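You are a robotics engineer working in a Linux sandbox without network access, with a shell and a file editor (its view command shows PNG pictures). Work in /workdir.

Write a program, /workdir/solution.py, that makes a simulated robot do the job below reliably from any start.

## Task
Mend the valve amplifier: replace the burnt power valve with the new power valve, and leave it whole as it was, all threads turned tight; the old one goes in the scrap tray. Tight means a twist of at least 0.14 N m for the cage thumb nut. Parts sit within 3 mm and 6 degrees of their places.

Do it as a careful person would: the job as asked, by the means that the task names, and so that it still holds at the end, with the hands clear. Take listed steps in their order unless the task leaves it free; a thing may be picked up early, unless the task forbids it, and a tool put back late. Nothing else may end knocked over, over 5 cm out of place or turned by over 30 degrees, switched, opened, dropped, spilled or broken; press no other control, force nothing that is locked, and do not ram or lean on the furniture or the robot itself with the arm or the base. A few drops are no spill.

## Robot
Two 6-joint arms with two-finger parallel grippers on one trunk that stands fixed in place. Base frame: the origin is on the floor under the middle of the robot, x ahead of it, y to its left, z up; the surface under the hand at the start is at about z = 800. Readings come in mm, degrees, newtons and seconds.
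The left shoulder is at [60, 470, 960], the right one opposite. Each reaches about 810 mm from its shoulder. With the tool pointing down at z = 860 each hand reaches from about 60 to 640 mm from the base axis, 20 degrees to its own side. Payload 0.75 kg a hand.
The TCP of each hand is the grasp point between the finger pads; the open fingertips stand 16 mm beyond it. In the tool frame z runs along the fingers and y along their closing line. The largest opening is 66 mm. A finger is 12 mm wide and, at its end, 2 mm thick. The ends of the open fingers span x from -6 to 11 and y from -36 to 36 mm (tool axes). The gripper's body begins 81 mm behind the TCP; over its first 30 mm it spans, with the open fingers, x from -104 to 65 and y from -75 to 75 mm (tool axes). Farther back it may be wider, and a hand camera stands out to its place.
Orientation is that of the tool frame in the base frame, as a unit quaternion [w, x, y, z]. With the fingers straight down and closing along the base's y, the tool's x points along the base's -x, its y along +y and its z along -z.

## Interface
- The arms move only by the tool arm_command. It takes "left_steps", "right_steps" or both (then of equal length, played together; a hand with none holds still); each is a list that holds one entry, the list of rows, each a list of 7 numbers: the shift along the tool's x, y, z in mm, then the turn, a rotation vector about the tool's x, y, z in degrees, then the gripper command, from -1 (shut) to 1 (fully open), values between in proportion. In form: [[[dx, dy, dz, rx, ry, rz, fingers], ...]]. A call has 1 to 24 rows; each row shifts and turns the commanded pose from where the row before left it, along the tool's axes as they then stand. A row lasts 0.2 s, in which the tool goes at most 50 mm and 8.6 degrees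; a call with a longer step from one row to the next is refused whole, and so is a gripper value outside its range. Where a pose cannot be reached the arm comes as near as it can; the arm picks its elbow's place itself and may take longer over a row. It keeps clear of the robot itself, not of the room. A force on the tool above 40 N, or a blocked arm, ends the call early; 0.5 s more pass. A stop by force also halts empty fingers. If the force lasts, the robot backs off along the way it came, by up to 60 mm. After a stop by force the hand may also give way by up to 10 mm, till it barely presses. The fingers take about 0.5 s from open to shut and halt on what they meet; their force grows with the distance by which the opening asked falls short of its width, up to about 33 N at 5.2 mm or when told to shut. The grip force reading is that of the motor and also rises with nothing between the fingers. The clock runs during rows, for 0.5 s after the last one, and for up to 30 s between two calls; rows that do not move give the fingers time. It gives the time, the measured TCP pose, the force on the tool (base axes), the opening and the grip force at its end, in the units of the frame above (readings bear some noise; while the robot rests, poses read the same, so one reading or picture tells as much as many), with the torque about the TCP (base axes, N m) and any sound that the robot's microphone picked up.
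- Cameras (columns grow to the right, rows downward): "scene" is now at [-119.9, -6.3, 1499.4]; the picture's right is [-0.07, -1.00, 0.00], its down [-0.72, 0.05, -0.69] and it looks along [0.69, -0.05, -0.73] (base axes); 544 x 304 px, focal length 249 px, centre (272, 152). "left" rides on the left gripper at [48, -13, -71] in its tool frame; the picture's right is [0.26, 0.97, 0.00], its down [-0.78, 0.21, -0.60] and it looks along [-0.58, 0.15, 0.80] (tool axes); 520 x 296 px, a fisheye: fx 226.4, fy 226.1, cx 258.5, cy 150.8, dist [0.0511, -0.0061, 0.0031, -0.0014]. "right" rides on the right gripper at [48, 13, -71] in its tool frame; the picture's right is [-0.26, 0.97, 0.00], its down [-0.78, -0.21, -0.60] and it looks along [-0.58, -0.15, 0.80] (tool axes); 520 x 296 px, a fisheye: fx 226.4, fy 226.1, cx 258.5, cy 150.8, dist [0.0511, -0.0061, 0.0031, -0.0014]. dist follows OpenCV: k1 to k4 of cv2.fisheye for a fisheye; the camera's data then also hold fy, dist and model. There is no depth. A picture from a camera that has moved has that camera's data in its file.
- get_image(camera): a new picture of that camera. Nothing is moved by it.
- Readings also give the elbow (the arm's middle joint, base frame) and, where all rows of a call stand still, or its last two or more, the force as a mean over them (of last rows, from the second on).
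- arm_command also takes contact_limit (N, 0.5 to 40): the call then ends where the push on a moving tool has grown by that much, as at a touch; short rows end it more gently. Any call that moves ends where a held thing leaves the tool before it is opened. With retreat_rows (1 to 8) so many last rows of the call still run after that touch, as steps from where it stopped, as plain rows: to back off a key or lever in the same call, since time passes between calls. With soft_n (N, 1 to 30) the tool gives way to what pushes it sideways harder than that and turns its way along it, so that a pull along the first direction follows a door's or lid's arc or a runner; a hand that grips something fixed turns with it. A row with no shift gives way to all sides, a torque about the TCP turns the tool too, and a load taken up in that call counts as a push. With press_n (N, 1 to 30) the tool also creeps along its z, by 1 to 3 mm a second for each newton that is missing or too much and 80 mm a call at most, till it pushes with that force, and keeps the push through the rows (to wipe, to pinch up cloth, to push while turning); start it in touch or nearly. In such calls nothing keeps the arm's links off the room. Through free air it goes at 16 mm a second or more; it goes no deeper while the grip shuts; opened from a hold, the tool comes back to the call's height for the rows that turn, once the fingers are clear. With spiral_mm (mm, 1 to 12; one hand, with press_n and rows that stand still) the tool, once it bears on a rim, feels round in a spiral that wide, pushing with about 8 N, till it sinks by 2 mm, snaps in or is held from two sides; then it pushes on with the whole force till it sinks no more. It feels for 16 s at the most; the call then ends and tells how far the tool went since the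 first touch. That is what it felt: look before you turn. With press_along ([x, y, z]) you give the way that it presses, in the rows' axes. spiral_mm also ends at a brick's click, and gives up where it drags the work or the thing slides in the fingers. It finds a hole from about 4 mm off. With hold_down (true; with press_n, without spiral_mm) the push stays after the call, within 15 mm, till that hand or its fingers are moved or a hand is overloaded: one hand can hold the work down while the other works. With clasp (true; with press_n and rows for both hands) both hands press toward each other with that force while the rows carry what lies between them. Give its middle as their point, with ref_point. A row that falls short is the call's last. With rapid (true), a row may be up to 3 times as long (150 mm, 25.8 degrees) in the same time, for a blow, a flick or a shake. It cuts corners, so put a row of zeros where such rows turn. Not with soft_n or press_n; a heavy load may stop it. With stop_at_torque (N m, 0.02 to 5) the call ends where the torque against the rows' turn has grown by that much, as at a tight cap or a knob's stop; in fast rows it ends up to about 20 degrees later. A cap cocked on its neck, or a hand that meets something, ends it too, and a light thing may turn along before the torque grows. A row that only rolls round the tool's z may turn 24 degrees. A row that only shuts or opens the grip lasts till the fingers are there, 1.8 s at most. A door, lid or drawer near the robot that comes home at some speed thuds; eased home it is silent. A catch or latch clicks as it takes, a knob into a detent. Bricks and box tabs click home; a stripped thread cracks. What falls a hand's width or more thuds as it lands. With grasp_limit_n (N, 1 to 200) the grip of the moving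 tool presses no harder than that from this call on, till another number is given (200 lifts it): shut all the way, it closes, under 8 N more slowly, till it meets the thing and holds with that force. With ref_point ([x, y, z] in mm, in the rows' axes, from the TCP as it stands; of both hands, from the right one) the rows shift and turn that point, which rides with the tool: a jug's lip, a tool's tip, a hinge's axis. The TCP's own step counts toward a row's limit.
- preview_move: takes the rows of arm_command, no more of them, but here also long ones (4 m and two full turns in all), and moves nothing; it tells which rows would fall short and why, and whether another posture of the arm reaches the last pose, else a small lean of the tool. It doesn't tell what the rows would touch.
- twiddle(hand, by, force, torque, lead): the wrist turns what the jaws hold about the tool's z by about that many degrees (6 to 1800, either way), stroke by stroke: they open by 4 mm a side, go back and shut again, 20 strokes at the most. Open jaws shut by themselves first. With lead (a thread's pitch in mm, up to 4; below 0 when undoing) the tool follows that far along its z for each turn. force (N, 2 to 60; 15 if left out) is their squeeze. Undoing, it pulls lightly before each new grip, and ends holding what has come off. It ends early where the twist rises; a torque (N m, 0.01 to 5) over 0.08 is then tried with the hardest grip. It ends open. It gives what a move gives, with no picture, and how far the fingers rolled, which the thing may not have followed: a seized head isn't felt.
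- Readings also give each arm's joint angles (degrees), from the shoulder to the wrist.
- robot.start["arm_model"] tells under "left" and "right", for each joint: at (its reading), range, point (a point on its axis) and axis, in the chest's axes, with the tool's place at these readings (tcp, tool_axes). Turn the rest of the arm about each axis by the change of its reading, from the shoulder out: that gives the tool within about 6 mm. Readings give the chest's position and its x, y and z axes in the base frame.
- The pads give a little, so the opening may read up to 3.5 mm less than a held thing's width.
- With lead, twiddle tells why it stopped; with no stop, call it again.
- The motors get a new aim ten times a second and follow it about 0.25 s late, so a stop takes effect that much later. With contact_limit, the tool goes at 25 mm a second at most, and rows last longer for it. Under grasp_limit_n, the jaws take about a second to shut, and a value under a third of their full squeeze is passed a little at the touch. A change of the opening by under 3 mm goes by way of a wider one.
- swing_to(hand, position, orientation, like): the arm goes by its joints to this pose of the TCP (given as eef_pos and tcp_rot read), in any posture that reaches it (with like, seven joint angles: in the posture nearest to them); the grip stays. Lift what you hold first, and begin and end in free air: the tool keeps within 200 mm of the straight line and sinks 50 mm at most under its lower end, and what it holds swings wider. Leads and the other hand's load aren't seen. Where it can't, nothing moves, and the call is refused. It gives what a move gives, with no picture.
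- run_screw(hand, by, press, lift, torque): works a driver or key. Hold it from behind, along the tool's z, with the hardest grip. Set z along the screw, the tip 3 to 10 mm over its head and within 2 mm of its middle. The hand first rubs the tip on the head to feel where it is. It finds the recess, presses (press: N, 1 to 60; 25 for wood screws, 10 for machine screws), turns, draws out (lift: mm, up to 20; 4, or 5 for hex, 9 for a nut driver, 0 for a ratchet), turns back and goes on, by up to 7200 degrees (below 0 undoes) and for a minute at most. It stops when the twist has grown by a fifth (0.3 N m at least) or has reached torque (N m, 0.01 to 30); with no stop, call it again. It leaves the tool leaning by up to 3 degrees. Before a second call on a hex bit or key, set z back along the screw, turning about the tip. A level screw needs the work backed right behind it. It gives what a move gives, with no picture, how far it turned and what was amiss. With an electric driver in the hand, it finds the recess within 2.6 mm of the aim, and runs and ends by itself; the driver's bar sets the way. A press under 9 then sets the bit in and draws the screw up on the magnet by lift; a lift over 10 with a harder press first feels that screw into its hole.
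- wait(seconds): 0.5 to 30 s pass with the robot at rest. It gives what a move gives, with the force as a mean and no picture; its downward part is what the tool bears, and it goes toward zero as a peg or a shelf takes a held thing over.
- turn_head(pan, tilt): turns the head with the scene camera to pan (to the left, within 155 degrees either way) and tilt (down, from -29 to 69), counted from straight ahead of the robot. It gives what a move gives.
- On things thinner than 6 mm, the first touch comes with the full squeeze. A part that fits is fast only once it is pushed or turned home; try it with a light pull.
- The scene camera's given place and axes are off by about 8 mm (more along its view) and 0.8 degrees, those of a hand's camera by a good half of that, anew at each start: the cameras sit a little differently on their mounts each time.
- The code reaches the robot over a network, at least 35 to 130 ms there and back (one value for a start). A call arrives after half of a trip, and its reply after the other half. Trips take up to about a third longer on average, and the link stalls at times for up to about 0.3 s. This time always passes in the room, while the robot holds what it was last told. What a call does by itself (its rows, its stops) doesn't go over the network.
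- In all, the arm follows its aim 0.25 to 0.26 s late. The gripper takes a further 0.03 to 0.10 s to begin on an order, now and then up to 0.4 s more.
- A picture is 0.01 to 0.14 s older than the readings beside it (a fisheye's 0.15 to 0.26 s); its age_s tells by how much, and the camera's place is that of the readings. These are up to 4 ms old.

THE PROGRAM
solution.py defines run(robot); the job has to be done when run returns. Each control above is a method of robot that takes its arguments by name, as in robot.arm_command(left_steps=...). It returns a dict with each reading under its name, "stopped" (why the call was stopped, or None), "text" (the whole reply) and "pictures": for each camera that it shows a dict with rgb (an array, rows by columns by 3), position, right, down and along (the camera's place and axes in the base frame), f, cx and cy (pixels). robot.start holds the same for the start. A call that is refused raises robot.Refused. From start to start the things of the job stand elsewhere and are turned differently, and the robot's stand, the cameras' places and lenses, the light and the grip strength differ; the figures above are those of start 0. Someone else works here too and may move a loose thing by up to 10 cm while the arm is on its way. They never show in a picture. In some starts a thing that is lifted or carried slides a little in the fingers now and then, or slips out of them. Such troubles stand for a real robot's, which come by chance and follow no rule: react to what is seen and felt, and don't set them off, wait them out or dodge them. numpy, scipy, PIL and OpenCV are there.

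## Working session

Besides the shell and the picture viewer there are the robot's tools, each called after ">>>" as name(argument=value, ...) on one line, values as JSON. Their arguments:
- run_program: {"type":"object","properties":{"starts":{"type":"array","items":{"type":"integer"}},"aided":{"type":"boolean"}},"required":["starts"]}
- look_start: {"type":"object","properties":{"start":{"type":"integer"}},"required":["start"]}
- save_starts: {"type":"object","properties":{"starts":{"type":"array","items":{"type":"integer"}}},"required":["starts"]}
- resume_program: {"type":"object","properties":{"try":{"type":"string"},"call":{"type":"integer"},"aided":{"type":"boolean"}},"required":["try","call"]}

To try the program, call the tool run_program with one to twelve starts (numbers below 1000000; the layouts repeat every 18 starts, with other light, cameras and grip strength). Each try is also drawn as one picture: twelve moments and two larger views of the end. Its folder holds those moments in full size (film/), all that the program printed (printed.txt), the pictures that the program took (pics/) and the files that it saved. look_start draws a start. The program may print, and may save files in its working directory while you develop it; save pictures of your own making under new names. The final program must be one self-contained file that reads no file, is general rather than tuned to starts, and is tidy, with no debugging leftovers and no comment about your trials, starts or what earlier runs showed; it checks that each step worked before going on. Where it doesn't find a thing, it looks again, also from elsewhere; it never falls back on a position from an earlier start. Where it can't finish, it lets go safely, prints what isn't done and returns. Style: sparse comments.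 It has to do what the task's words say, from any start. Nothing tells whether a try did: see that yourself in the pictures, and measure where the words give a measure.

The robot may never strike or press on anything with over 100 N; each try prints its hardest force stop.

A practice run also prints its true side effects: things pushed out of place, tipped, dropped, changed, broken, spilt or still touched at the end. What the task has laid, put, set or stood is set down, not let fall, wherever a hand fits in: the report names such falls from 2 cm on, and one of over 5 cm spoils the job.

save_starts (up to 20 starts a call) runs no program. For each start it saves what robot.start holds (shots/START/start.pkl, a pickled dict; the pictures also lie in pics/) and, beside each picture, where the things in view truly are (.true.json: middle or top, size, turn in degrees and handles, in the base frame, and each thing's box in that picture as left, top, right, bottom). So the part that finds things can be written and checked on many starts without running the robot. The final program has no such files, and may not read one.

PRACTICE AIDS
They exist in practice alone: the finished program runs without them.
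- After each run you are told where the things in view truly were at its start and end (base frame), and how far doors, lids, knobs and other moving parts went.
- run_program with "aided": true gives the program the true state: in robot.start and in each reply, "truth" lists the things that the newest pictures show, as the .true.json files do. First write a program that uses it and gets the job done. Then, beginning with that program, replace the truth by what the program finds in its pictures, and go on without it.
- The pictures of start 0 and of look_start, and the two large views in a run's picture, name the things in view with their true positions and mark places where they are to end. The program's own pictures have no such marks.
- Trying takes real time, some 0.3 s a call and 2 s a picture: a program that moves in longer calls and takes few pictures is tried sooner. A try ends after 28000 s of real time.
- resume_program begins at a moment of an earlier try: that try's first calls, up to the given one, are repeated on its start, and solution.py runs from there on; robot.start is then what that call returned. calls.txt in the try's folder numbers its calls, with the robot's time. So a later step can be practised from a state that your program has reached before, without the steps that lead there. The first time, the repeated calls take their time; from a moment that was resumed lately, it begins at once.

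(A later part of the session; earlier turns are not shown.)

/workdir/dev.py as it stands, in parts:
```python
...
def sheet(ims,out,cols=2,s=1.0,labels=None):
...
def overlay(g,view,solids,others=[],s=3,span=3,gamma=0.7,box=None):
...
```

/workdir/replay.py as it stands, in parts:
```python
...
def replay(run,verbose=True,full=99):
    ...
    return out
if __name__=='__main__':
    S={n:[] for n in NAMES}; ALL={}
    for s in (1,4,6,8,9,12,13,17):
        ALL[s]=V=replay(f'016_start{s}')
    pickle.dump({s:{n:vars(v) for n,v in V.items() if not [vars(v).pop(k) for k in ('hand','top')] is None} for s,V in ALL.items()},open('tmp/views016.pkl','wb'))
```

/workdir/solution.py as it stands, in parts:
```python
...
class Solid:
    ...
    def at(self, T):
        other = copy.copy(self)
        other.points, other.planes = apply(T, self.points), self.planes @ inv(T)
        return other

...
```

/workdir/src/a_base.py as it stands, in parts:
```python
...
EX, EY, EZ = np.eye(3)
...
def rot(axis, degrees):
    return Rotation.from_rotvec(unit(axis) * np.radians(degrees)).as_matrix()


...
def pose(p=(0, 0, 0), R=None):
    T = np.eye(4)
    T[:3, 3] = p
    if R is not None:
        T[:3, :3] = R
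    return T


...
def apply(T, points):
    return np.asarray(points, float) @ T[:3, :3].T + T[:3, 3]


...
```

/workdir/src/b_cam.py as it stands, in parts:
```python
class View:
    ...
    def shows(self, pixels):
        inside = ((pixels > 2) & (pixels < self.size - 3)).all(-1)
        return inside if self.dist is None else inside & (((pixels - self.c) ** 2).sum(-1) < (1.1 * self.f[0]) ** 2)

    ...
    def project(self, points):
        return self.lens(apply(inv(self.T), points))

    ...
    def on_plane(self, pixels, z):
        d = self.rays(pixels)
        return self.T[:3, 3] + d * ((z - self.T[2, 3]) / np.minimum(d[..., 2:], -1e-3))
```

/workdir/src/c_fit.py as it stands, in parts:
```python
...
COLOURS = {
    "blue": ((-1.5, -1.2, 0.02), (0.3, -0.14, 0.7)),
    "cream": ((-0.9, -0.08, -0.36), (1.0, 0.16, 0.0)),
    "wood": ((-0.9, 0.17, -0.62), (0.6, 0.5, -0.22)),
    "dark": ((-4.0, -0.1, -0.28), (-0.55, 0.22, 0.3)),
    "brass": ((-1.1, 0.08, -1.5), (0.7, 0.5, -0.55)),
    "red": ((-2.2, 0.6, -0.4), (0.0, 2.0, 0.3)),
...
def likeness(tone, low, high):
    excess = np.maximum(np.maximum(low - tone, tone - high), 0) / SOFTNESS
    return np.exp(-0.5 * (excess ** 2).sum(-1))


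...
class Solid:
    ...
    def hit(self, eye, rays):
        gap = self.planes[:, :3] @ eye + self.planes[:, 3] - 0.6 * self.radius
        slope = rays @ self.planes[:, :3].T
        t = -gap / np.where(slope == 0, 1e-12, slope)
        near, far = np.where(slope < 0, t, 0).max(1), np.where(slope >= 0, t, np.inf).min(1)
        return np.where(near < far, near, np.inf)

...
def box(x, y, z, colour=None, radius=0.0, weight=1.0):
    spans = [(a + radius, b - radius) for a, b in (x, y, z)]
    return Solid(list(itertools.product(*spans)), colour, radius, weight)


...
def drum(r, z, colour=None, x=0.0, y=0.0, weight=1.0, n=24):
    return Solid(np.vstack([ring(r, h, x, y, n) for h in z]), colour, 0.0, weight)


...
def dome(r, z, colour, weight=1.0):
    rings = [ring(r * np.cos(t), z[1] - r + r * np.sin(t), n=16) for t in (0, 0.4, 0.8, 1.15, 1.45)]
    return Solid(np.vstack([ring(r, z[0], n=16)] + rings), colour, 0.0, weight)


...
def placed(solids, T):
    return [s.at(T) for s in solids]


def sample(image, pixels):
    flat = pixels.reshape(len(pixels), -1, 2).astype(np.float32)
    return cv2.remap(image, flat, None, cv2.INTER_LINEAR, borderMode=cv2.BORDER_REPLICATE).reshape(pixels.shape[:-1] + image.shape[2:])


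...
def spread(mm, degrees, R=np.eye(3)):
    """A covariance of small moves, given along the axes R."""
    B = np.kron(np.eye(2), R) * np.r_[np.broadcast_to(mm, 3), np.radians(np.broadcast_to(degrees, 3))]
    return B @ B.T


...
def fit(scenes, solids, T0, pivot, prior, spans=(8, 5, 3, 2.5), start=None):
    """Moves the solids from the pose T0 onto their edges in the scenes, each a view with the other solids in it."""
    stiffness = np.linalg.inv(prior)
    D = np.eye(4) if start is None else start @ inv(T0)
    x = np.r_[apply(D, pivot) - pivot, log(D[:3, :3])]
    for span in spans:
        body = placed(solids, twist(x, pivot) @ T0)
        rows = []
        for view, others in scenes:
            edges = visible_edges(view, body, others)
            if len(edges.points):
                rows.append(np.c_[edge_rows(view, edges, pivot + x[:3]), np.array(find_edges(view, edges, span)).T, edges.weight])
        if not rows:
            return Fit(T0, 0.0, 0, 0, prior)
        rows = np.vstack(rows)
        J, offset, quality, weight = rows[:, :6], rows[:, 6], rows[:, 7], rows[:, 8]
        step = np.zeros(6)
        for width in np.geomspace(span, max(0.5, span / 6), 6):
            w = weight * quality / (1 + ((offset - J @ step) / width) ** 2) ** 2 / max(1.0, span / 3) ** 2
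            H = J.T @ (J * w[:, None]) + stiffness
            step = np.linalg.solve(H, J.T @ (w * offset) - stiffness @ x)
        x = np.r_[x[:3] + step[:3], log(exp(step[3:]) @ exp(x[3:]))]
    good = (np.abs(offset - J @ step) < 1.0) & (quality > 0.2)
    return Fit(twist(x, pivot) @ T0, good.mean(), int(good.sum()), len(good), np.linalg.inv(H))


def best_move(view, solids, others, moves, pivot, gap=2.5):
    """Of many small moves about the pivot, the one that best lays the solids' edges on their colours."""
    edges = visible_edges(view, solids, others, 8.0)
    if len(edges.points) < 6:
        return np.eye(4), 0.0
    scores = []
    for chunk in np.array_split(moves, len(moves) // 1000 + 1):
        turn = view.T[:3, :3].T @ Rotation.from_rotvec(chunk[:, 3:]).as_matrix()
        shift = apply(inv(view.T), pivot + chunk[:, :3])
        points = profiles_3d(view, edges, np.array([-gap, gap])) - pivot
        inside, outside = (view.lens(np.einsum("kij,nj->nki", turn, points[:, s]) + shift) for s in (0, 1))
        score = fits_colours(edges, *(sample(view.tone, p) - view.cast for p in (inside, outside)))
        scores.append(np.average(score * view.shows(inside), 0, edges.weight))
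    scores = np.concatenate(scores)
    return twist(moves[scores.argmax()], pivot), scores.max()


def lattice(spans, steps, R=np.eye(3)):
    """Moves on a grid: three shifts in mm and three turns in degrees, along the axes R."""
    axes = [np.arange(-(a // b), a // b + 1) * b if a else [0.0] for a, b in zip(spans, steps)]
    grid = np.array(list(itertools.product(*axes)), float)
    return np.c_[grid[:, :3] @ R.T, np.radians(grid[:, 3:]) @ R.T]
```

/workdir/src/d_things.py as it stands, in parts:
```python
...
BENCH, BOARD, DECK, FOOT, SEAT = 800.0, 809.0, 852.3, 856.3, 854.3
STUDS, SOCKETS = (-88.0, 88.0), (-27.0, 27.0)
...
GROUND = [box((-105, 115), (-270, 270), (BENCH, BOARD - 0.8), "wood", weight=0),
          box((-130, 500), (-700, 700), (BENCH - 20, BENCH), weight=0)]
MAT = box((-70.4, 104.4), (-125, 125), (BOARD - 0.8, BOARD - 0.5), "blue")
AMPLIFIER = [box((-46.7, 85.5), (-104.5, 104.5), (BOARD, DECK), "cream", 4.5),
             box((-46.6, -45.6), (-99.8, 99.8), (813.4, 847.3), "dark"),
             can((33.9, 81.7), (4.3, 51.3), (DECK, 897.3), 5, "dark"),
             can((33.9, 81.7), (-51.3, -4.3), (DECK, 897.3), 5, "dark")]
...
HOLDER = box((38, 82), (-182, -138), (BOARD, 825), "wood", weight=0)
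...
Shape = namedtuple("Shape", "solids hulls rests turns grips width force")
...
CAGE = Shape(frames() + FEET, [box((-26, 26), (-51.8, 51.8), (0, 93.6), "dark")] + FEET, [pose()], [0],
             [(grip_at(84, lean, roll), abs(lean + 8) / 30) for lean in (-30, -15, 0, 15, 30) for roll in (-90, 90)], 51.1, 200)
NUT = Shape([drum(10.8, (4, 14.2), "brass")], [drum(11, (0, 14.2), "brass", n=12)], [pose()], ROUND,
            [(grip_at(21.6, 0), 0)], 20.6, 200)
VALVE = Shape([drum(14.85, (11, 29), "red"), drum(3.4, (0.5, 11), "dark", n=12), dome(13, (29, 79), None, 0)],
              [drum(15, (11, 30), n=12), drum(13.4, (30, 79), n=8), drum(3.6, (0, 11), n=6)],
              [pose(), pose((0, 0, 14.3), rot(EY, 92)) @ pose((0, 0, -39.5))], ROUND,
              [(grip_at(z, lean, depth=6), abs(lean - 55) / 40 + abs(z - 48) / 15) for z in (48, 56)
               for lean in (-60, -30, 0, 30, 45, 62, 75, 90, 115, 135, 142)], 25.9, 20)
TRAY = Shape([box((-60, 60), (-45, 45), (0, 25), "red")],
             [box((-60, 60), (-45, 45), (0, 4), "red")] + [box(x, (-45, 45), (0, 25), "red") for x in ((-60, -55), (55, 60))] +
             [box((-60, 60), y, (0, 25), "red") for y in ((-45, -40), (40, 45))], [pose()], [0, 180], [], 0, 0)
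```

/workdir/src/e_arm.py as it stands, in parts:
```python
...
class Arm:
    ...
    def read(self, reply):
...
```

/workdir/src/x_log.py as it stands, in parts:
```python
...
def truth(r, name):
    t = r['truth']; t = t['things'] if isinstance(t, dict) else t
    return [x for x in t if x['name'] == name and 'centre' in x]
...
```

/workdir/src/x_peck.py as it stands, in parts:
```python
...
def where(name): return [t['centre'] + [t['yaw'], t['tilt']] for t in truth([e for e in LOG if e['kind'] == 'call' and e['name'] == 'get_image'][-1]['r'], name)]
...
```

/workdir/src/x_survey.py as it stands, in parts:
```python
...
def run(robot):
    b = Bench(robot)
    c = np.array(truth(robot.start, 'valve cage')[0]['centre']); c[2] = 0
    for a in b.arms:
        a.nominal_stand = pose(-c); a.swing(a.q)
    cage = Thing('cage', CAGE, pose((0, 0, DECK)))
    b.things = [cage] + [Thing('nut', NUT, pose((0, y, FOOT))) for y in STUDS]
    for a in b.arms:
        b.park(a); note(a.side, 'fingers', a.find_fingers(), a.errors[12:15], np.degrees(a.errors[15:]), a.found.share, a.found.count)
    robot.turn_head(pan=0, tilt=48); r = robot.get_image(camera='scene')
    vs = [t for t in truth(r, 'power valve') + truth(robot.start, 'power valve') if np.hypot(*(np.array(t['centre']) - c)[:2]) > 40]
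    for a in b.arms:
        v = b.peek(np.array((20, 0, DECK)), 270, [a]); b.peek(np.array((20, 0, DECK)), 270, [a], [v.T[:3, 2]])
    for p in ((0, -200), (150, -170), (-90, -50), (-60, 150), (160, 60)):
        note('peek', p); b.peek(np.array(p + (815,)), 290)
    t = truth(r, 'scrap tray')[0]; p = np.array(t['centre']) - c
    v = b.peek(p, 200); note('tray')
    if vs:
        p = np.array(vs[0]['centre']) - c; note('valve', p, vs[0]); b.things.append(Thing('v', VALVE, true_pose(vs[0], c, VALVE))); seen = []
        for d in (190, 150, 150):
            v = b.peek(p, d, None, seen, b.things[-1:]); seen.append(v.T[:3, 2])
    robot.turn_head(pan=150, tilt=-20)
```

View /workdir/tmp/a.png

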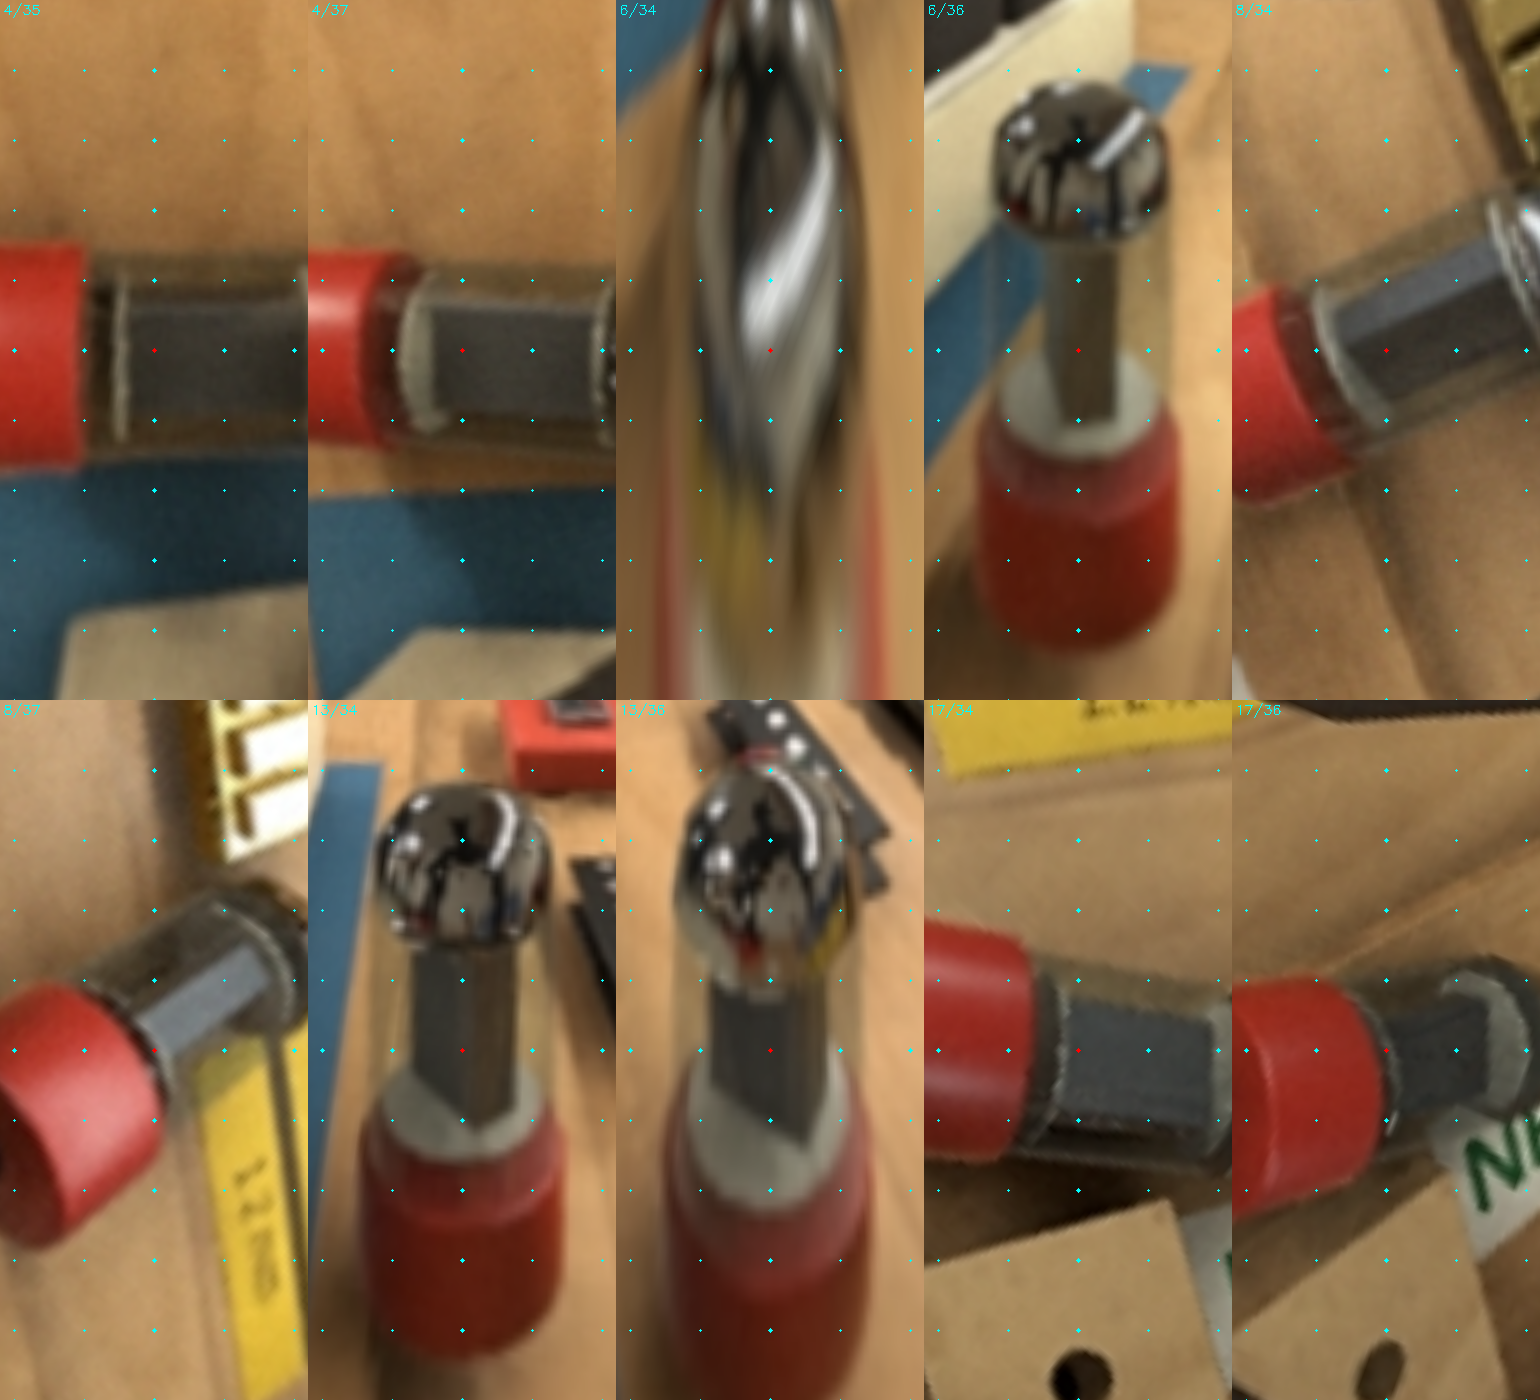

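```bash
cd /workdir; python3 - <<'E'
s=open('src/c_fit.py').read()
s=s.replace('''    "brass":''','''    "grey": ((-2.0, -0.1, -0.3), (1.0, 0.19, 0.2)),
    "brass":''')
s=s.replace("good.mean(), int(good.sum())","np.average(good, weights=weight), int(good.sum())")
s=s.replace('''        scores.append(np.average(score * view.shows(inside), 0, edges.weight))''','''        scores.append(edges.weight @ (score * view.shows(inside)) / (edges.weight.sum() + 2))''')
s=s.replace("def best_move(view, solids, others, moves, pivot, gap=2.5):","def best_move(view, solids, others, moves, pivot, gap=2.5, spacing=8.0):").replace("others, 8.0)","others, spacing)")
open('src/c_fit.py','w').write(s)
s=open('src/d_things.py').read()
old=s[s.index("VALVE = Shape"):s.index("              [drum(15, (11, 30)")]
new='''VALVE = Shape([drum(14.85, (11, 29), "red"), drum(3.4, (0.5, 11), "dark", n=12), drum(11, (34.5, 35.5), "grey", weight=0, n=12),
               drum(6.5, (36, 61), "grey", weight=0.3, n=12), dome(12.5, (63, 78.5), "grey", 0.4)],
'''
s=s.replace(old,new)
s=s.replace('''TRAY = Shape([box((-60, 60), (-45, 45), (0, 25), "red")],''','''TRAY = Shape([box((-60, 60), (-45, 45), (0, 25), "red", 3)],''')
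s+='''WHOLE = Shape([MAT] + AMPLIFIER + placed(CAGE.hulls, pose(EZ * DECK)) +
              [s for y in STUDS for s in placed(NUT.solids, pose((0, y, FOOT)))], [], [pose(EZ * -BENCH)], [0], [], 0, 0)


def level(point):
    """The height of the surface under a point."""
    x, y = point[:2]
    return DECK if abs(x - 19.5) < 66 and abs(y) < 104.5 else BOARD if abs(x - 5) < 110 and abs(y) < 270 else BENCH


def sightings(view, shape, others, level=level):
    """Where the shape may rest in a view, best first, starting from the patches of its main colour."""
    key, eye = shape.solids[0], view.T[:3, 3]
    centre, size = key.points.mean(0), np.ptp(key.points, axis=0).max() + 2 * key.radius
    mask = likeness(view.tone - view.cast, *np.float32(COLOURS[key.colour])) > 0.5
    pixels = np.argwhere(mask)[:, ::-1]
    rays = view.rays(pixels)
    for solid in others:
        if solid.colour == key.colour:
            mask[tuple(pixels[np.isfinite(solid.hit(eye, rays))].T[::-1])] = False
    _, _, stats, middles = cv2.connectedComponentsWithStats(mask.astype(np.uint8))
    found = []
    for area, pixel in zip(stats[1:, 4], middles[1:]):
        trials = []
        for rest in shape.rests:
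            rest = pose(-apply(rest, centre) * (1, 1, 0)) @ rest
            height = apply(rest, centre)[2]
            point = next(p for z in (DECK, BOARD, BENCH) if level(p := view.on_plane(pixel, z + height)) >= z)
            grain = np.linalg.norm(point - eye) / view.f[0]
            if not 0.06 < area * (grain / size) ** 2 < 1.6 or area < 12 or grain > 4.5:
                continue
            upright = len(shape.turns) > 2 and abs(rest[2, 2]) > 0.99
            step = max(2 * grain, size / 20)
            moves = lattice((0.3 * size, 0.3 * size, 0, 0, 0, 0 if upright else 7), (step, step, 1, 1, 1, 7))
            for yaw in [0] if upright else range(0, 360 // min(len(shape.turns), 2) if size > 50 else 360, 20):
                T = pose(point - EZ * height, rot(EZ, yaw)) @ rest
                move, score = best_move(view, placed(shape.solids, T), others, moves, point, 2.5, max(3, size / grain / 12))
                trials.append((score, move @ T))
        for score, T in sorted(trials, key=lambda trial: -trial[0])[:3]:
            if score > 0.15:
                found.append(refine(view, shape, T, others))
    return sorted(found, key=lambda f: -merit(f))


def merit(found):
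    return found.share * found.count / (found.count + 8)


def refine(view, shape, T, others, mm=4.0):
    """Fits a resting thing. Only a lying one can be out of level."""
    lying = abs(T[2, 2]) < 0.7
    if lying:
        prior = spread((mm, mm, 3), (5, 5, 8))
        axis = np.r_[0, 0, 0, T[:3, 2]]
        flat = np.eye(6) - 0.99 * np.outer(axis, axis)
        prior = flat @ prior @ flat
    else:
        prior = spread((mm, mm, 1), (0.3, 0.3, 0.1 if len(shape.turns) > 2 else 1.5 * mm))
    return fit([(view, others)], shape.solids, T, apply(T, shape.solids[0].points.mean(0)), prior, (6, 4, 3, 2.5))
'''
open('src/d_things.py','w').write(s)
E
cat > t.py <<'E'
from replay import *
import time
def truevalve(t,c):
    return pose(t['centre']-c,rot(EZ,t['yaw'])@rot(EX,t['tilt']))@pose((0,0,-39.5))
import json
for s in (1,4,6,8,9,12,13,17):
    V=replay(f'016_start{s}',False)
    c=next(iter(V.values())).c0
    A=[t for v in V.values() for t in v.truth['things']] if isinstance(next(iter(V.values())).truth,dict) else [t for v in V.values() for t in v.truth]
    tv=[t for t in A if t['name']=='power valve' and np.hypot(*(t['centre']-c)[:2])>40][0]; TV=truevalve(tv,c)
    tt=[t for t in A if t['name']=='scrap tray' and 'top' in t][0]; TT=pose(np.array(tt['top'])-c-(0,0,4),rot(EZ,tt['yaw']))
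    print('start',s)
    for n,v in V.items():
        base=GROUND+[MAT,HOLDER]+AMPLIFIER+v.top+v.hand; t0=time.time()
        out=f'{n}: '
        for shape,T,oth in ((TRAY,TT,base),(VALVE,TV,base+placed(TRAY.solids,TT))):
            F=sightings(v,shape,oth); key=shape.solids[0].points.mean(0)
            good=[f for f in F if np.linalg.norm(apply(f.T,key)-apply(T,key))<12 and (f.T[:3,2]@T[:3,2]>0.9) and (shape is VALVE or abs(f.T[:3,0]@T[:3,0])>0.97)]
            bad=[f for f in F if not any(f is g for g in good)]
            out+='  T ' if shape is TRAY else '  V '
            if good: f=good[0]; out+=f'{merit(f):.2f}/{f.count} e{np.linalg.norm(apply(f.T,key)-apply(T,key)):.1f}'+(f' a{np.degrees(np.arccos(min(1,f.T[:3,2]@T[:3,2]))):.0f}' if shape is VALVE else '')
            if bad and merit(bad[0])>0.25: f=bad[0]; out+=f' BAD {merit(f):.2f}/{f.count} {apply(f.T,key).round()[:2]}'
        print(out)
E
time python3 t.py | awk '{printf "%s%s", $0, (/^start/?"\n":" |\n")}' | grep -v 'T   V  |' | tr -s ' ' | paste -sd' ' | sed 's/start/\nstart/g'
```

```text
start 1 10: T BAD 0.30/7 [178. 153.] V 0.54/27 e4.3 a3 BAD 0.49/19 [-67. 68.] | 12: T 0.69/21 e0.7 BAD 0.51/19 [213. 154.] V | 15: T 0.77/55 e0.7 BAD 0.51/38 [ -51. -185.] V | 17: T BAD 0.55/33 [ -21. -184.] V BAD 0.40/8 [-67. 67.] | 19: T 0.71/58 e1.1 BAD 0.39/29 [ -50. -212.] V 0.49/15 e1.4 a8 BAD 0.42/8 [-66. 68.] | 21: T 0.66/39 e0.5 BAD 0.32/26 [ -50. -215.] V | 23: T 0.86/62 e1.8 BAD 0.37/37 [ -50. -183.] V BAD 0.42/10 [-66. 65.] | 27: T 0.14/3 e7.5 V 0.59/26 e2.0 a2 BAD 0.30/14 [-66. 67.] | 29: T BAD 0.64/30 [195. 167.] V | 
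start 4 10: T 0.48/12 e2.6 BAD 0.28/9 [ 40. -251.] V 0.62/30 e1.0 a1 BAD 0.40/17 [-43. 151.] | 16: T 0.61/42 e1.7 BAD 0.27/22 [ 13. -258.] V | 20: T 0.52/48 e0.5 V | 22: T 0.49/33 e4.6 BAD 0.60/12 [195. 160.] V BAD 0.33/4 [641. -56.] | 24: T 0.26/9 e10.8 BAD 0.29/16 [197. 184.] V | 26: T V 0.52/21 e1.6 a2 | 30: T 0.40/46 e2.1 V | 33: T BAD 0.41/17 [223. 130.] V 0.62/41 e1.7 a2 | 35: T BAD 0.28/14 [218. 171.] V 0.60/45 e1.0 a5 BAD 0.37/24 [-44. 152.] | 37: T V 0.49/31 e2.4 a2 BAD 0.33/24 [-44. 151.] | 
start 6 10: T V BAD 0.41/7 [157. 177.] | 12: T 0.53/9 e9.3 BAD 0.30/7 [ -20. -197.] V 0.49/18 e0.9 a0 | 16: T 0.56/40 e1.4 BAD 0.40/24 [ -52. -215.] V BAD 0.30/9 [ -70. -153.] | 18: T 0.69/32 e1.3 BAD 0.65/33 [ -21. -174.] V 0.37/18 e1.1 a0 | 20: T 0.67/56 e1.3 BAD 0.30/25 [ -51. -213.] V | 22: T BAD 0.33/8 [192. 173.] V 0.44/18 e1.1 a0 | 24: T 0.71/49 e11.8 BAD 0.51/36 [ -20. -184.] V 0.43/17 e0.8 a0 | 28: T BAD 0.25/10 [598. -41.] V 0.31/20 e1.2 a0 | 30: T 0.80/89 e0.5 BAD 0.32/37 [ -50. -215.] V | 32: T BAD 0.32/14 [ -14. -184.] V 0.16/11 e0.9 a0 | 34: T 0.52/21 e1.1 BAD 0.40/22 [195. 171.] V 0.32/16 e1.4 a0 | 36: T BAD 0.72/21 [ -34. -175.] V 0.33/25 e1.3 a0 | 
start 8 10: T V BAD 0.36/8 [ 123. -157.] | 12: T 0.36/8 e7.3 BAD 0.30/7 [ -36. -175.] V BAD 0.27/8 [ 118. -160.] | 16: T 0.56/49 e1.0 BAD 0.43/28 [ -51. -214.] V | 18: T 0.72/36 e0.6 BAD 0.66/35 [ -20. -174.] V 0.29/6 e9.4 a14 | 20: T 0.74/61 e0.8 BAD 0.38/30 [ -50. -215.] V | 22: T 0.41/16 e5.1 BAD 0.36/8 [525. -68.] V 0.37/17 e8.7 a21 BAD 0.26/11 [ 120. -149.] | 24: T 0.88/56 e0.9 BAD 0.51/38 [ -19. -184.] V | 28: T BAD 0.25/11 [608. -41.] V | 30: T 0.71/82 e0.6 BAD 0.34/40 [ -50. -215.] V | 32: T 0.69/37 e1.6 BAD 0.64/32 [ -51. -184.] V 0.40/24 e7.7 a18 | 34: T 0.70/30 e0.9 BAD 0.50/23 [ -49. -186.] V 0.44/28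 e10.7 a18 BAD 0.36/24 [ 115. -151.] | 37: T 0.65/38 e3.6 BAD 0.58/30 [ -52. -213.] V 0.72/54 e9.9 a18 BAD 0.32/18 [ 120. -157.] | 
start 9 10: T 0.72/24 e1.7 V BAD 0.41/15 [ 177. -183.] | 12: T 0.71/23 e0.4 BAD 0.45/20 [183. 152.] V | 15: T 0.81/58 e0.8 BAD 0.53/42 [ -51. -185.] V | 17: T BAD 0.57/34 [ -20. -184.] V BAD 0.38/19 [ 177. -181.] | 19: T 0.77/64 e1.0 BAD 0.32/27 [ -50. -213.] V BAD 0.27/4 [ 176. -174.] | 21: T 0.68/45 e0.9 BAD 0.36/30 [ -51. -215.] V BAD 0.32/12 [ 175. -182.] | 23: T 0.84/60 e1.6 BAD 0.37/36 [ -50. -183.] V BAD 0.29/6 [ 181. -183.] | 27: T BAD 0.28/16 [197. 132.] V | 29: T 0.48/9 e1.0 BAD 0.60/31 [197. 167.] V BAD 0.26/8 [169. 421.] | 
start 12 10: T BAD 0.33/8 [176. 152.] V BAD 0.45/14 [ 216. -257.] | 12: T 0.62/22 e2.0 BAD 0.45/18 [211. 153.] V | 16: T 0.67/39 e0.6 BAD 0.42/30 [ -29. -190.] V BAD 0.37/14 [ 218. -258.] | 18: T BAD 0.47/31 [ -19. -180.] V BAD 0.28/12 [ 214. -255.] | 20: T 0.80/68 e1.4 BAD 0.35/30 [ -49. -210.] V | 22: T 0.27/17 e6.6 BAD 0.35/19 [ -60. -197.] V | 24: T 0.86/54 e1.7 BAD 0.50/36 [ -6. -209.] V | 28: T BAD 0.37/9 [ -48. -233.] V | 30: T 0.48/12 e2.9 BAD 0.43/21 [211. 152.] V | 
start 13 10: T BAD 0.36/7 [ -36. -146.] V | 12: T 0.59/23 e2.1 BAD 0.40/18 [ -52. -213.] V 0.20/2 e1.8 a0 | 16: T 0.59/41 e0.8 BAD 0.41/24 [ -51. -214.] V | 18: T BAD 0.33/8 [198. 125.] V 0.35/15 e11.1 a0 BAD 0.29/10 [ -0. -154.] | 20: T 0.86/61 e1.6 BAD 0.46/30 [ -50. -213.] V 0.16/7 e3.2 a0 BAD 0.27/4 [570. -93.] | 22: T 0.40/25 e1.1 BAD 0.31/23 [ -51. -213.] V 0.38/16 e1.2 a0 | 24: T 0.66/46 e10.4 BAD 0.36/33 [ -50. -184.] V | 28: T V 0.18/12 e0.6 a0 | 30: T 0.80/87 e0.4 BAD 0.35/38 [ -50. -215.] V | 32: T V 0.28/18 e0.9 a0 | 34: T BAD 0.53/16 [ -30. -184.] V 0.38/23 e1.1 a0 | 36: T V 0.27/17 e0.8 a0 | 
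start 17 10: T 0.48/9 e5.5 BAD 0.53/17 [198. 131.] V BAD 0.37/6 [ 116. -162.] | 12: T 0.21/5 e6.7 BAD 0.52/22 [210. 154.] V | 16: T 0.73/56 e0.7 BAD 0.36/23 [ -49. -200.] V 0.51/15 e3.4 a1 BAD 0.27/3 [500. 9.] | 18: T BAD 0.49/20 [ -54. -202.] V 0.61/24 e1.6 a2 BAD 0.30/9 [ 109. -155.] | 20: T 0.72/55 e2.2 BAD 0.32/28 [ -49. -199.] V 0.34/12 e10.2 a1 | 22: T BAD 0.40/10 [210. 138.] V 0.37/16 e1.9 a1 | 24: T 0.90/70 e0.7 BAD 0.39/29 [ -48. -201.] V BAD 0.26/6 [ 2. -185.] | 28: T BAD 0.29/19 [198. 184.] V | 30: T 0.73/75 e2.0 V | 32: T 0.67/48 e0.6 BAD 0.40/29 [ -37. -158.] V 0.46/24 e2.0 a1 BAD 0.32/19 [ 110. -156.] | 34: T 0.60/52 e1.2 BAD 0.27/27 [ -48. -200.] V 0.64/46 e2.0 a2 BAD 0.51/32 [ 110. -153.] | 36: T 0.59/25 e6.2 BAD 0.43/19 [ -47. -195.] V 0.62/42 e7.5 a3 BAD 0.47/29 [ 108. -155.] |
real	1m24.526s
user	1m24.313s
sys	0m0.537s
```

```bash
cd /workdir; python3 - <<'E'
s=open('src/c_fit.py').read()
s=s.replace('''def lattice(''','''def resemblance(view, solids, others):
    """How well the picture's colours fill the solids, and how little the first one's colour spills round it."""
    corners, eye = view.project(np.vstack([s.points for s in solids])), view.T[:3, 3]
    low, high = corners.min(0), corners.max(0)
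    rim = 0.15 * np.ptp(view.project(solids[0].points), axis=0).max() + 2
    pixels = np.stack(np.meshgrid(*np.linspace(low - rim, high + rim, 48).T), -1).reshape(-1, 2)
    rays, tone = view.rays(pixels), sample(view.tone, pixels[:, None])[:, 0] - view.cast
    depth = np.array([s.hit(eye, rays) for s in solids])
    owner = np.where(np.isfinite(depth.min(0)), depth.argmin(0), -1)
    clear = view.shows(pixels)
    for other in others:
        front = other.hit(eye, rays)
        clear &= ~np.where(owner < 0, np.isfinite(front) & (other.colour == solids[0].colour), front < depth.min(0) - 8)
    fill = [likeness(tone, *np.float32(COLOURS[s.colour])) for s in solids]
    own = clear & (owner == 0)
    spilt = fill[0][clear & (owner < 0)].sum()
    score = fill[0][own].sum() / (own.sum() + spilt + 0.3 * (~clear & (owner == 0)).sum() + 1)
    rest = [fill[k][clear & (owner == k)] for k in range(1, len(solids))]
    return score * (sum(part.sum() for part in rest) + 4) / (sum(map(len, rest)) + 8) if rest else score


def lattice(''')
open('src/c_fit.py','w').write(s)
s=open('src/d_things.py').read()
old=s[s.index("        for score, T in sorted(trials"):s.index("def refine")]
new='''        for score, T in sorted(trials, key=lambda trial: -trial[0])[:4]:
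            if score > 0.15:
                T = refine(view, shape, T, others).T
                found.append((resemblance(view, placed(shape.solids, T), others), T))
    return sorted(found, key=lambda sighting: -sighting[0])


'''
s=s.replace(old,new)
open('src/d_things.py','w').write(s)
E
cat > dettest.py <<'E'
from replay import *
from multiprocessing import Pool
def one(s):
    V=replay(f'016_start{s}',False)
    c=next(iter(V.values())).c0
    A=[t for v in V.values() for t in v.truth['things']] if isinstance(next(iter(V.values())).truth,dict) else [t for v in V.values() for t in v.truth]
    tv=[t for t in A if t['name']=='power valve' and np.hypot(*(t['centre']-c)[:2])>40][0]
    tt=[t for t in A if t['name']=='scrap tray' and 'top' in t][0]; TT=pose(np.array(tt['top'])-c-(0,0,4),rot(EZ,tt['yaw']))
    o={'T':[],'V':[]}
    for n,v in V.items():
        base=GROUND+[MAT,HOLDER]+AMPLIFIER+v.top+v.hand
        for k,shape,oth in (('T',TRAY,base),('V',VALVE,base+placed(TRAY.solids,TT))):
            F=sightings(v,shape,oth)
            err=(lambda T:np.linalg.norm(apply(T,(0,0,39.5))-tv['centre']+c)) if k=='V' else (lambda T:np.linalg.norm(T[:3,3]-TT[:3,3])+100*(1-abs(T[:3,0]@TT[:3,0])))
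            good=[(m,T) for m,T in F if err(T)<9]; bad=[(m,T) for m,T in F if err(T)>=9]
            t=''
            if good: t+=f'{good[0][0]:.2f}e{err(good[0][1]):.0f}'
            if bad and bad[0][0]>0.3: t+=f'(B{bad[0][0]:.2f}e{err(bad[0][1]):.0f})'
            if t: o[k].append(f'{n}:{t}')
    return f"s{s} T {' '.join(o['T'])}\n   V {' '.join(o['V'])}"
if __name__=='__main__':
    print('\n'.join(Pool(2).map(one,(1,4,6,8,9,12,13,17))))
E
time OMP_NUM_THREADS=1 python3 dettest.py
```

```text
s1 T 10:(B0.35e510) 12:0.70e2(B0.65e574) 15:0.83e1(B0.66e121) 17:(B0.44e35) 19:0.94e1(B0.67e119) 21:0.90e1(B0.76e17) 23:0.85e2(B0.76e15) 27:0.16e8(B0.43e539) 29:(B0.60e586)
   V 10:0.70e5(B0.65e37) 12:(B0.48e38) 17:(B0.46e36) 19:0.55e3(B0.39e37) 21:(B0.43e284) 23:0.57e2(B0.42e37) 27:0.70e3(B0.60e38)
s4 T 10:0.64e3(B0.67e113) 16:0.95e1(B0.75e14) 20:0.93e1(B0.76e15) 22:0.76e5(B0.62e15) 24:(B0.39e509) 28:(B0.72e614) 30:0.95e2(B0.59e119) 33:(B0.52e432) 35:(B0.45e429)
   V 10:0.78e1 18:(B0.34e271) 26:0.66e3(B0.33e13) 30:(B0.36e340) 33:0.80e2(B0.35e31) 35:0.85e1 37:0.71e3
s6 T 12:(B0.63e9) 16:0.92e1(B0.61e122) 18:0.65e1(B0.63e11) 20:0.92e1(B0.70e21) 22:(B0.53e437) 24:(B0.79e12) 28:(B0.79e739) 30:0.94e0(B0.67e120) 32:(B0.47e432) 34:0.51e1(B0.50e437) 36:(B0.72e129)
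   V 10:(B0.32e295) 12:0.59e1(B0.36e248) 16:(B0.46e184) 18:0.27e1(B0.33e154) 22:0.53e1 24:0.40e1 28:0.39e1 30:(B0.33e178) 32:0.40e1(B0.45e186) 34:0.36e1 36:0.54e1
s8 T 12:0.69e7(B0.63e90) 16:0.94e1(B0.67e119) 18:0.68e1(B0.63e105) 20:0.93e1(B0.66e121) 22:0.56e8(B0.54e116) 24:0.83e1(B0.79e11) 28:(B0.74e734) 30:0.94e1(B0.67e121) 32:0.81e2(B0.84e122) 34:0.86e1(B0.74e118) 37:0.73e4(B0.58e121)
   V 12:0.59e6(B0.38e235) 16:(B0.38e112) 18:0.18e5(B0.40e216) 22:0.60e9(B0.56e231) 32:0.64e7(B0.49e175) 34:0.75e7(B0.39e99) 37:0.68e6
s9 T 10:0.57e2(B0.50e25) 12:0.71e2(B0.57e566) 15:0.83e1(B0.68e18) 17:(B0.41e103) 19:0.94e1(B0.72e20) 21:0.91e1(B0.75e21) 23:0.83e2(B0.73e122) 27:(B0.47e523) 29:0.58e1(B0.55e31)
   V 10:0.59e2 12:(B0.33e153) 15:0.30e8(B0.40e10) 17:0.56e8(B0.32e315) 19:(B0.31e150) 21:0.51e5(B0.41e268) 23:(B0.53e9)
s12 T 10:(B0.31e138) 12:0.75e2(B0.51e120) 16:0.70e1(B0.63e120) 18:(B0.44e665) 20:0.94e1(B0.75e14) 22:0.64e7(B0.64e24) 24:0.83e2(B0.70e12) 28:(B0.59e108) 30:0.72e3(B0.67e119)
   V 10:0.50e3(B0.44e41) 16:0.29e2(B0.53e39) 18:0.00e3(B0.42e651) 20:(B0.37e189) 24:0.00e5
s13 T 12:0.78e2(B0.60e106) 16:0.94e1(B0.63e120) 18:(B0.41e121) 20:0.93e2(B0.75e17) 22:0.89e1(B0.75e15) 24:(B0.86e10) 28:(B0.74e739) 30:0.96e0(B0.67e56) 32:(B0.45e434) 34:(B0.43e505) 36:(B0.44e430)
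   V 10:(B0.30e357) 12:0.10e2(B0.36e276) 16:(B0.40e150) 18:(B0.40e11) 20:0.51e3 22:0.55e1(B0.38e235) 28:0.43e1 32:0.50e1(B0.33e171) 34:0.47e1(B0.33e33) 36:0.44e1
s17 T 10:0.59e3(B0.53e107) 12:0.28e7(B0.34e88) 16:0.94e1(B0.65e120) 18:0.74e9(B0.73e121) 20:0.94e2(B0.64e117) 22:(B0.61e545) 24:0.93e1(B0.63e121) 28:(B0.73e691) 30:0.94e2(B0.63e118) 32:0.86e1(B0.74e63) 34:0.90e1(B0.70e120) 36:0.54e6(B0.55e116)
   V 10:(B0.37e635) 16:0.85e3(B0.35e36) 18:0.80e2(B0.32e31) 20:(B0.58e10) 22:0.71e2 28:(B0.45e633) 32:0.68e2 34:0.84e1(B0.32e40) 36:0.84e6
real	0m56.854s
user	1m51.396s
sys	0m1.001s
```

```bash
cd /workdir; cat > t.py <<'E'
from replay import *
ims=[];lab=[]
GL=dome(13.2,(29,79),None)
for s,ns in ((1,(10,27)),(4,(35,37)),(6,(32,34,36,28)),(13,(32,34,36,28)),(8,(32,34)),(12,(10,16)),(17,(32,36))):
    V=replay(f'016_start{s}',False); c=next(iter(V.values())).c0
    A=[t for v in V.values() for t in v.truth['things']] if isinstance(next(iter(V.values())).truth,dict) else [t for v in V.values() for t in v.truth]
    tv=[t for t in A if t['name']=='power valve' and np.hypot(*(t['centre']-c)[:2])>40][0]
    for n in ns:
        v=V[n]; oth=GROUND+[MAT,HOLDER]+AMPLIFIER+v.top+v.hand
        F=[(m,T) for m,T in sightings(v,VALVE,oth) if np.linalg.norm(apply(T,(0,0,39.5))-tv['centre']+c)<9]
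        m,T=F[0]; S=placed(VALVE.solids,T); px=v.project(apply(T,(0,0,39.5))); r=60*226/np.linalg.norm(T[:3,3]-v.T[:3,3])
        P=np.stack(np.meshgrid(*np.linspace(px-r,px+r,90).T),-1).reshape(-1,2); rays=v.rays(P); tone=sample(v.tone,P[:,None])[:,0]-v.cast
        d=np.array([q.hit(v.T[:3,3],rays) for q in S]); own=np.where(np.isfinite(d.min(0)),d.argmin(0),-1); g=GL.at(T).hit(v.T[:3,3],rays)
        own[(own==0)&(g<d[0])]=5; own[(own<0)&np.isfinite(g)]=6
        print(s,n,'%.2f'%m,' '.join(f'{k}:'+('%.1f,%.2f,%.2f'%tuple(np.median(tone[own==k],0))+'(%.1f)'%likeness(tone[own==k],*np.float32(COLOURS[(S+[S[0],S[2]])[k].colour])).mean() if (own==k).sum()>8 else '-') for k in range(7)))
        im=overlay(G,v,S,oth,s=130/r,gamma=1,box=(px[0]-r,px[1]-r,px[0]+r,px[1]+r)); ims.append(im); lab.append(f'{s}/{n}')
sheet(ims,'a.png',6,1,lab)
E
python3 t.py
```

```text
1 10 0.70 0:-0.8,0.99,-0.22(0.9) 1:-1.8,0.15,-0.06(0.6) 2:-0.5,0.13,-0.12(1.0) 3:-0.5,0.08,-0.09(1.0) 4:-0.5,0.16,-0.21(0.8) 5:- 6:-0.5,0.22,-0.31(0.7)
1 27 0.70 0:-0.8,1.05,-0.30(1.0) 1:-1.7,0.76,-0.23(0.2) 2:-0.3,0.13,-0.20(1.0) 3:-0.6,0.11,-0.15(1.0) 4:-0.5,0.17,-0.24(0.8) 5:-0.9,0.60,-0.30(0.6) 6:-0.5,0.21,-0.29(0.7)
4 35 0.85 0:-0.8,1.06,-0.26(1.0) 1:-0.9,0.25,-0.21(0.6) 2:-0.4,0.11,-0.15(1.0) 3:-0.8,0.09,-0.10(1.0) 4:-0.5,0.14,-0.16(0.9) 5:- 6:-0.8,0.22,-0.28(0.7)
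4 37 0.71 0:-0.7,0.95,-0.24(0.9) 1:-1.0,0.65,-0.28(0.0) 2:-0.3,0.08,-0.14(1.0) 3:-0.7,0.07,-0.07(1.0) 4:-0.5,0.14,-0.18(0.9) 5:-0.9,0.51,-0.21(0.5) 6:-0.6,0.21,-0.30(0.8)
6 32 0.40 0:-1.1,0.77,-0.40(0.6) 1:- 2:-0.4,0.13,-0.19(1.0) 3:-1.0,0.15,-0.20(0.9) 4:-0.6,0.17,-0.19(0.8) 5:-0.6,0.40,-0.21(0.3) 6:-0.1,0.23,-0.36(0.6)
6 34 0.36 0:-0.5,0.59,-0.29(0.8) 1:- 2:-0.2,0.19,-0.26(0.8) 3:- 4:-0.6,0.14,-0.15(0.8) 5:-0.3,0.34,-0.20(0.1) 6:-0.4,0.28,-0.27(0.5)
6 36 0.54 0:-1.2,0.92,-0.46(0.6) 1:- 2:-0.2,0.11,-0.17(1.0) 3:-0.7,0.18,-0.27(0.9) 4:-0.6,0.14,-0.18(1.0) 5:-0.8,0.51,-0.21(0.5) 6:-0.3,0.15,-0.23(0.7)
6 28 0.39 0:-1.1,0.69,-0.39(0.6) 1:- 2:-0.4,0.13,-0.21(1.0) 3:-1.0,0.16,-0.22(1.0) 4:-0.6,0.17,-0.22(0.8) 5:-0.6,0.35,-0.23(0.2) 6:-0.2,0.25,-0.37(0.4)
13 32 0.50 0:-1.2,0.76,-0.39(0.6) 1:- 2:-0.3,0.12,-0.18(1.0) 3:-0.9,0.11,-0.17(1.0) 4:-0.6,0.15,-0.18(0.9) 5:-0.7,0.41,-0.21(0.3) 6:-0.2,0.25,-0.36(0.5)
13 34 0.47 0:-1.3,0.90,-0.43(0.7) 1:- 2:-0.4,0.11,-0.18(1.0) 3:-0.9,0.14,-0.19(0.9) 4:-0.6,0.14,-0.17(0.9) 5:-0.8,0.52,-0.23(0.5) 6:-0.2,0.24,-0.38(0.5)
13 36 0.44 0:-1.1,0.72,-0.38(0.6) 1:- 2:-0.4,0.10,-0.18(1.0) 3:-0.9,0.11,-0.16(1.0) 4:-0.6,0.14,-0.18(0.9) 5:-0.6,0.37,-0.21(0.3) 6:-0.2,0.25,-0.36(0.5)
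13 28 0.43 0:-1.2,0.73,-0.39(0.6) 1:- 2:-0.3,0.11,-0.19(1.0) 3:-0.9,0.11,-0.17(1.0) 4:-0.6,0.15,-0.19(0.9) 5:-0.6,0.34,-0.21(0.2) 6:-0.2,0.24,-0.35(0.6)
8 32 0.64 0:-0.9,0.79,-0.26(0.9) 1:-1.7,0.27,-0.24(0.6) 2:-0.5,0.44,-0.15(0.3) 3:-0.6,0.13,-0.14(1.0) 4:-0.6,0.18,-0.25(0.7) 5:- 6:-0.6,0.22,-0.28(0.8)
8 34 0.75 0:-0.8,1.03,-0.26(1.0) 1:- 2:-0.3,0.15,-0.19(0.8) 3:-0.8,0.14,-0.18(1.0) 4:-0.4,0.12,-0.14(0.8) 5:-0.9,0.63,-0.28(0.7) 6:-0.4,0.22,-0.31(0.7)
12 10 0.50 0:-0.8,0.90,-0.22(0.8) 1:-1.4,0.45,0.11(0.3) 2:-0.3,0.16,-0.20(1.0) 3:-0.4,0.11,-0.19(0.9) 4:-0.4,0.21,-0.46(0.5) 5:-0.8,0.61,-0.31(0.5) 6:-0.1,0.21,-0.47(0.2)
12 16 0.29 0:-0.6,0.79,-0.28(0.7) 1:-1.2,0.21,-0.10(0.7) 2:-0.0,0.18,-0.51(0.3) 3:-0.3,0.15,-0.38(0.5) 4:-0.3,0.21,-0.46(0.4) 5:-0.2,0.45,-0.59(0.1) 6:0.0,0.20,-0.54(0.1)
17 32 0.68 0:-0.7,0.88,-0.22(1.0) 1:-0.9,0.43,-0.27(0.2) 2:-0.7,0.13,-0.19(1.0) 3:-0.3,0.05,-0.06(1.0) 4:-0.6,0.15,-0.20(0.8) 5:-1.1,0.38,-0.27(0.2) 6:-0.4,0.19,-0.27(0.9)
17 36 0.84 0:-0.9,1.08,-0.28(1.0) 1:-1.1,0.15,-0.09(0.8) 2:-0.6,0.24,-0.17(0.5) 3:-0.8,0.07,-0.09(1.0) 4:-0.5,0.10,-0.15(1.0) 5:- 6:-0.6,0.19,-0.25(0.9)
```

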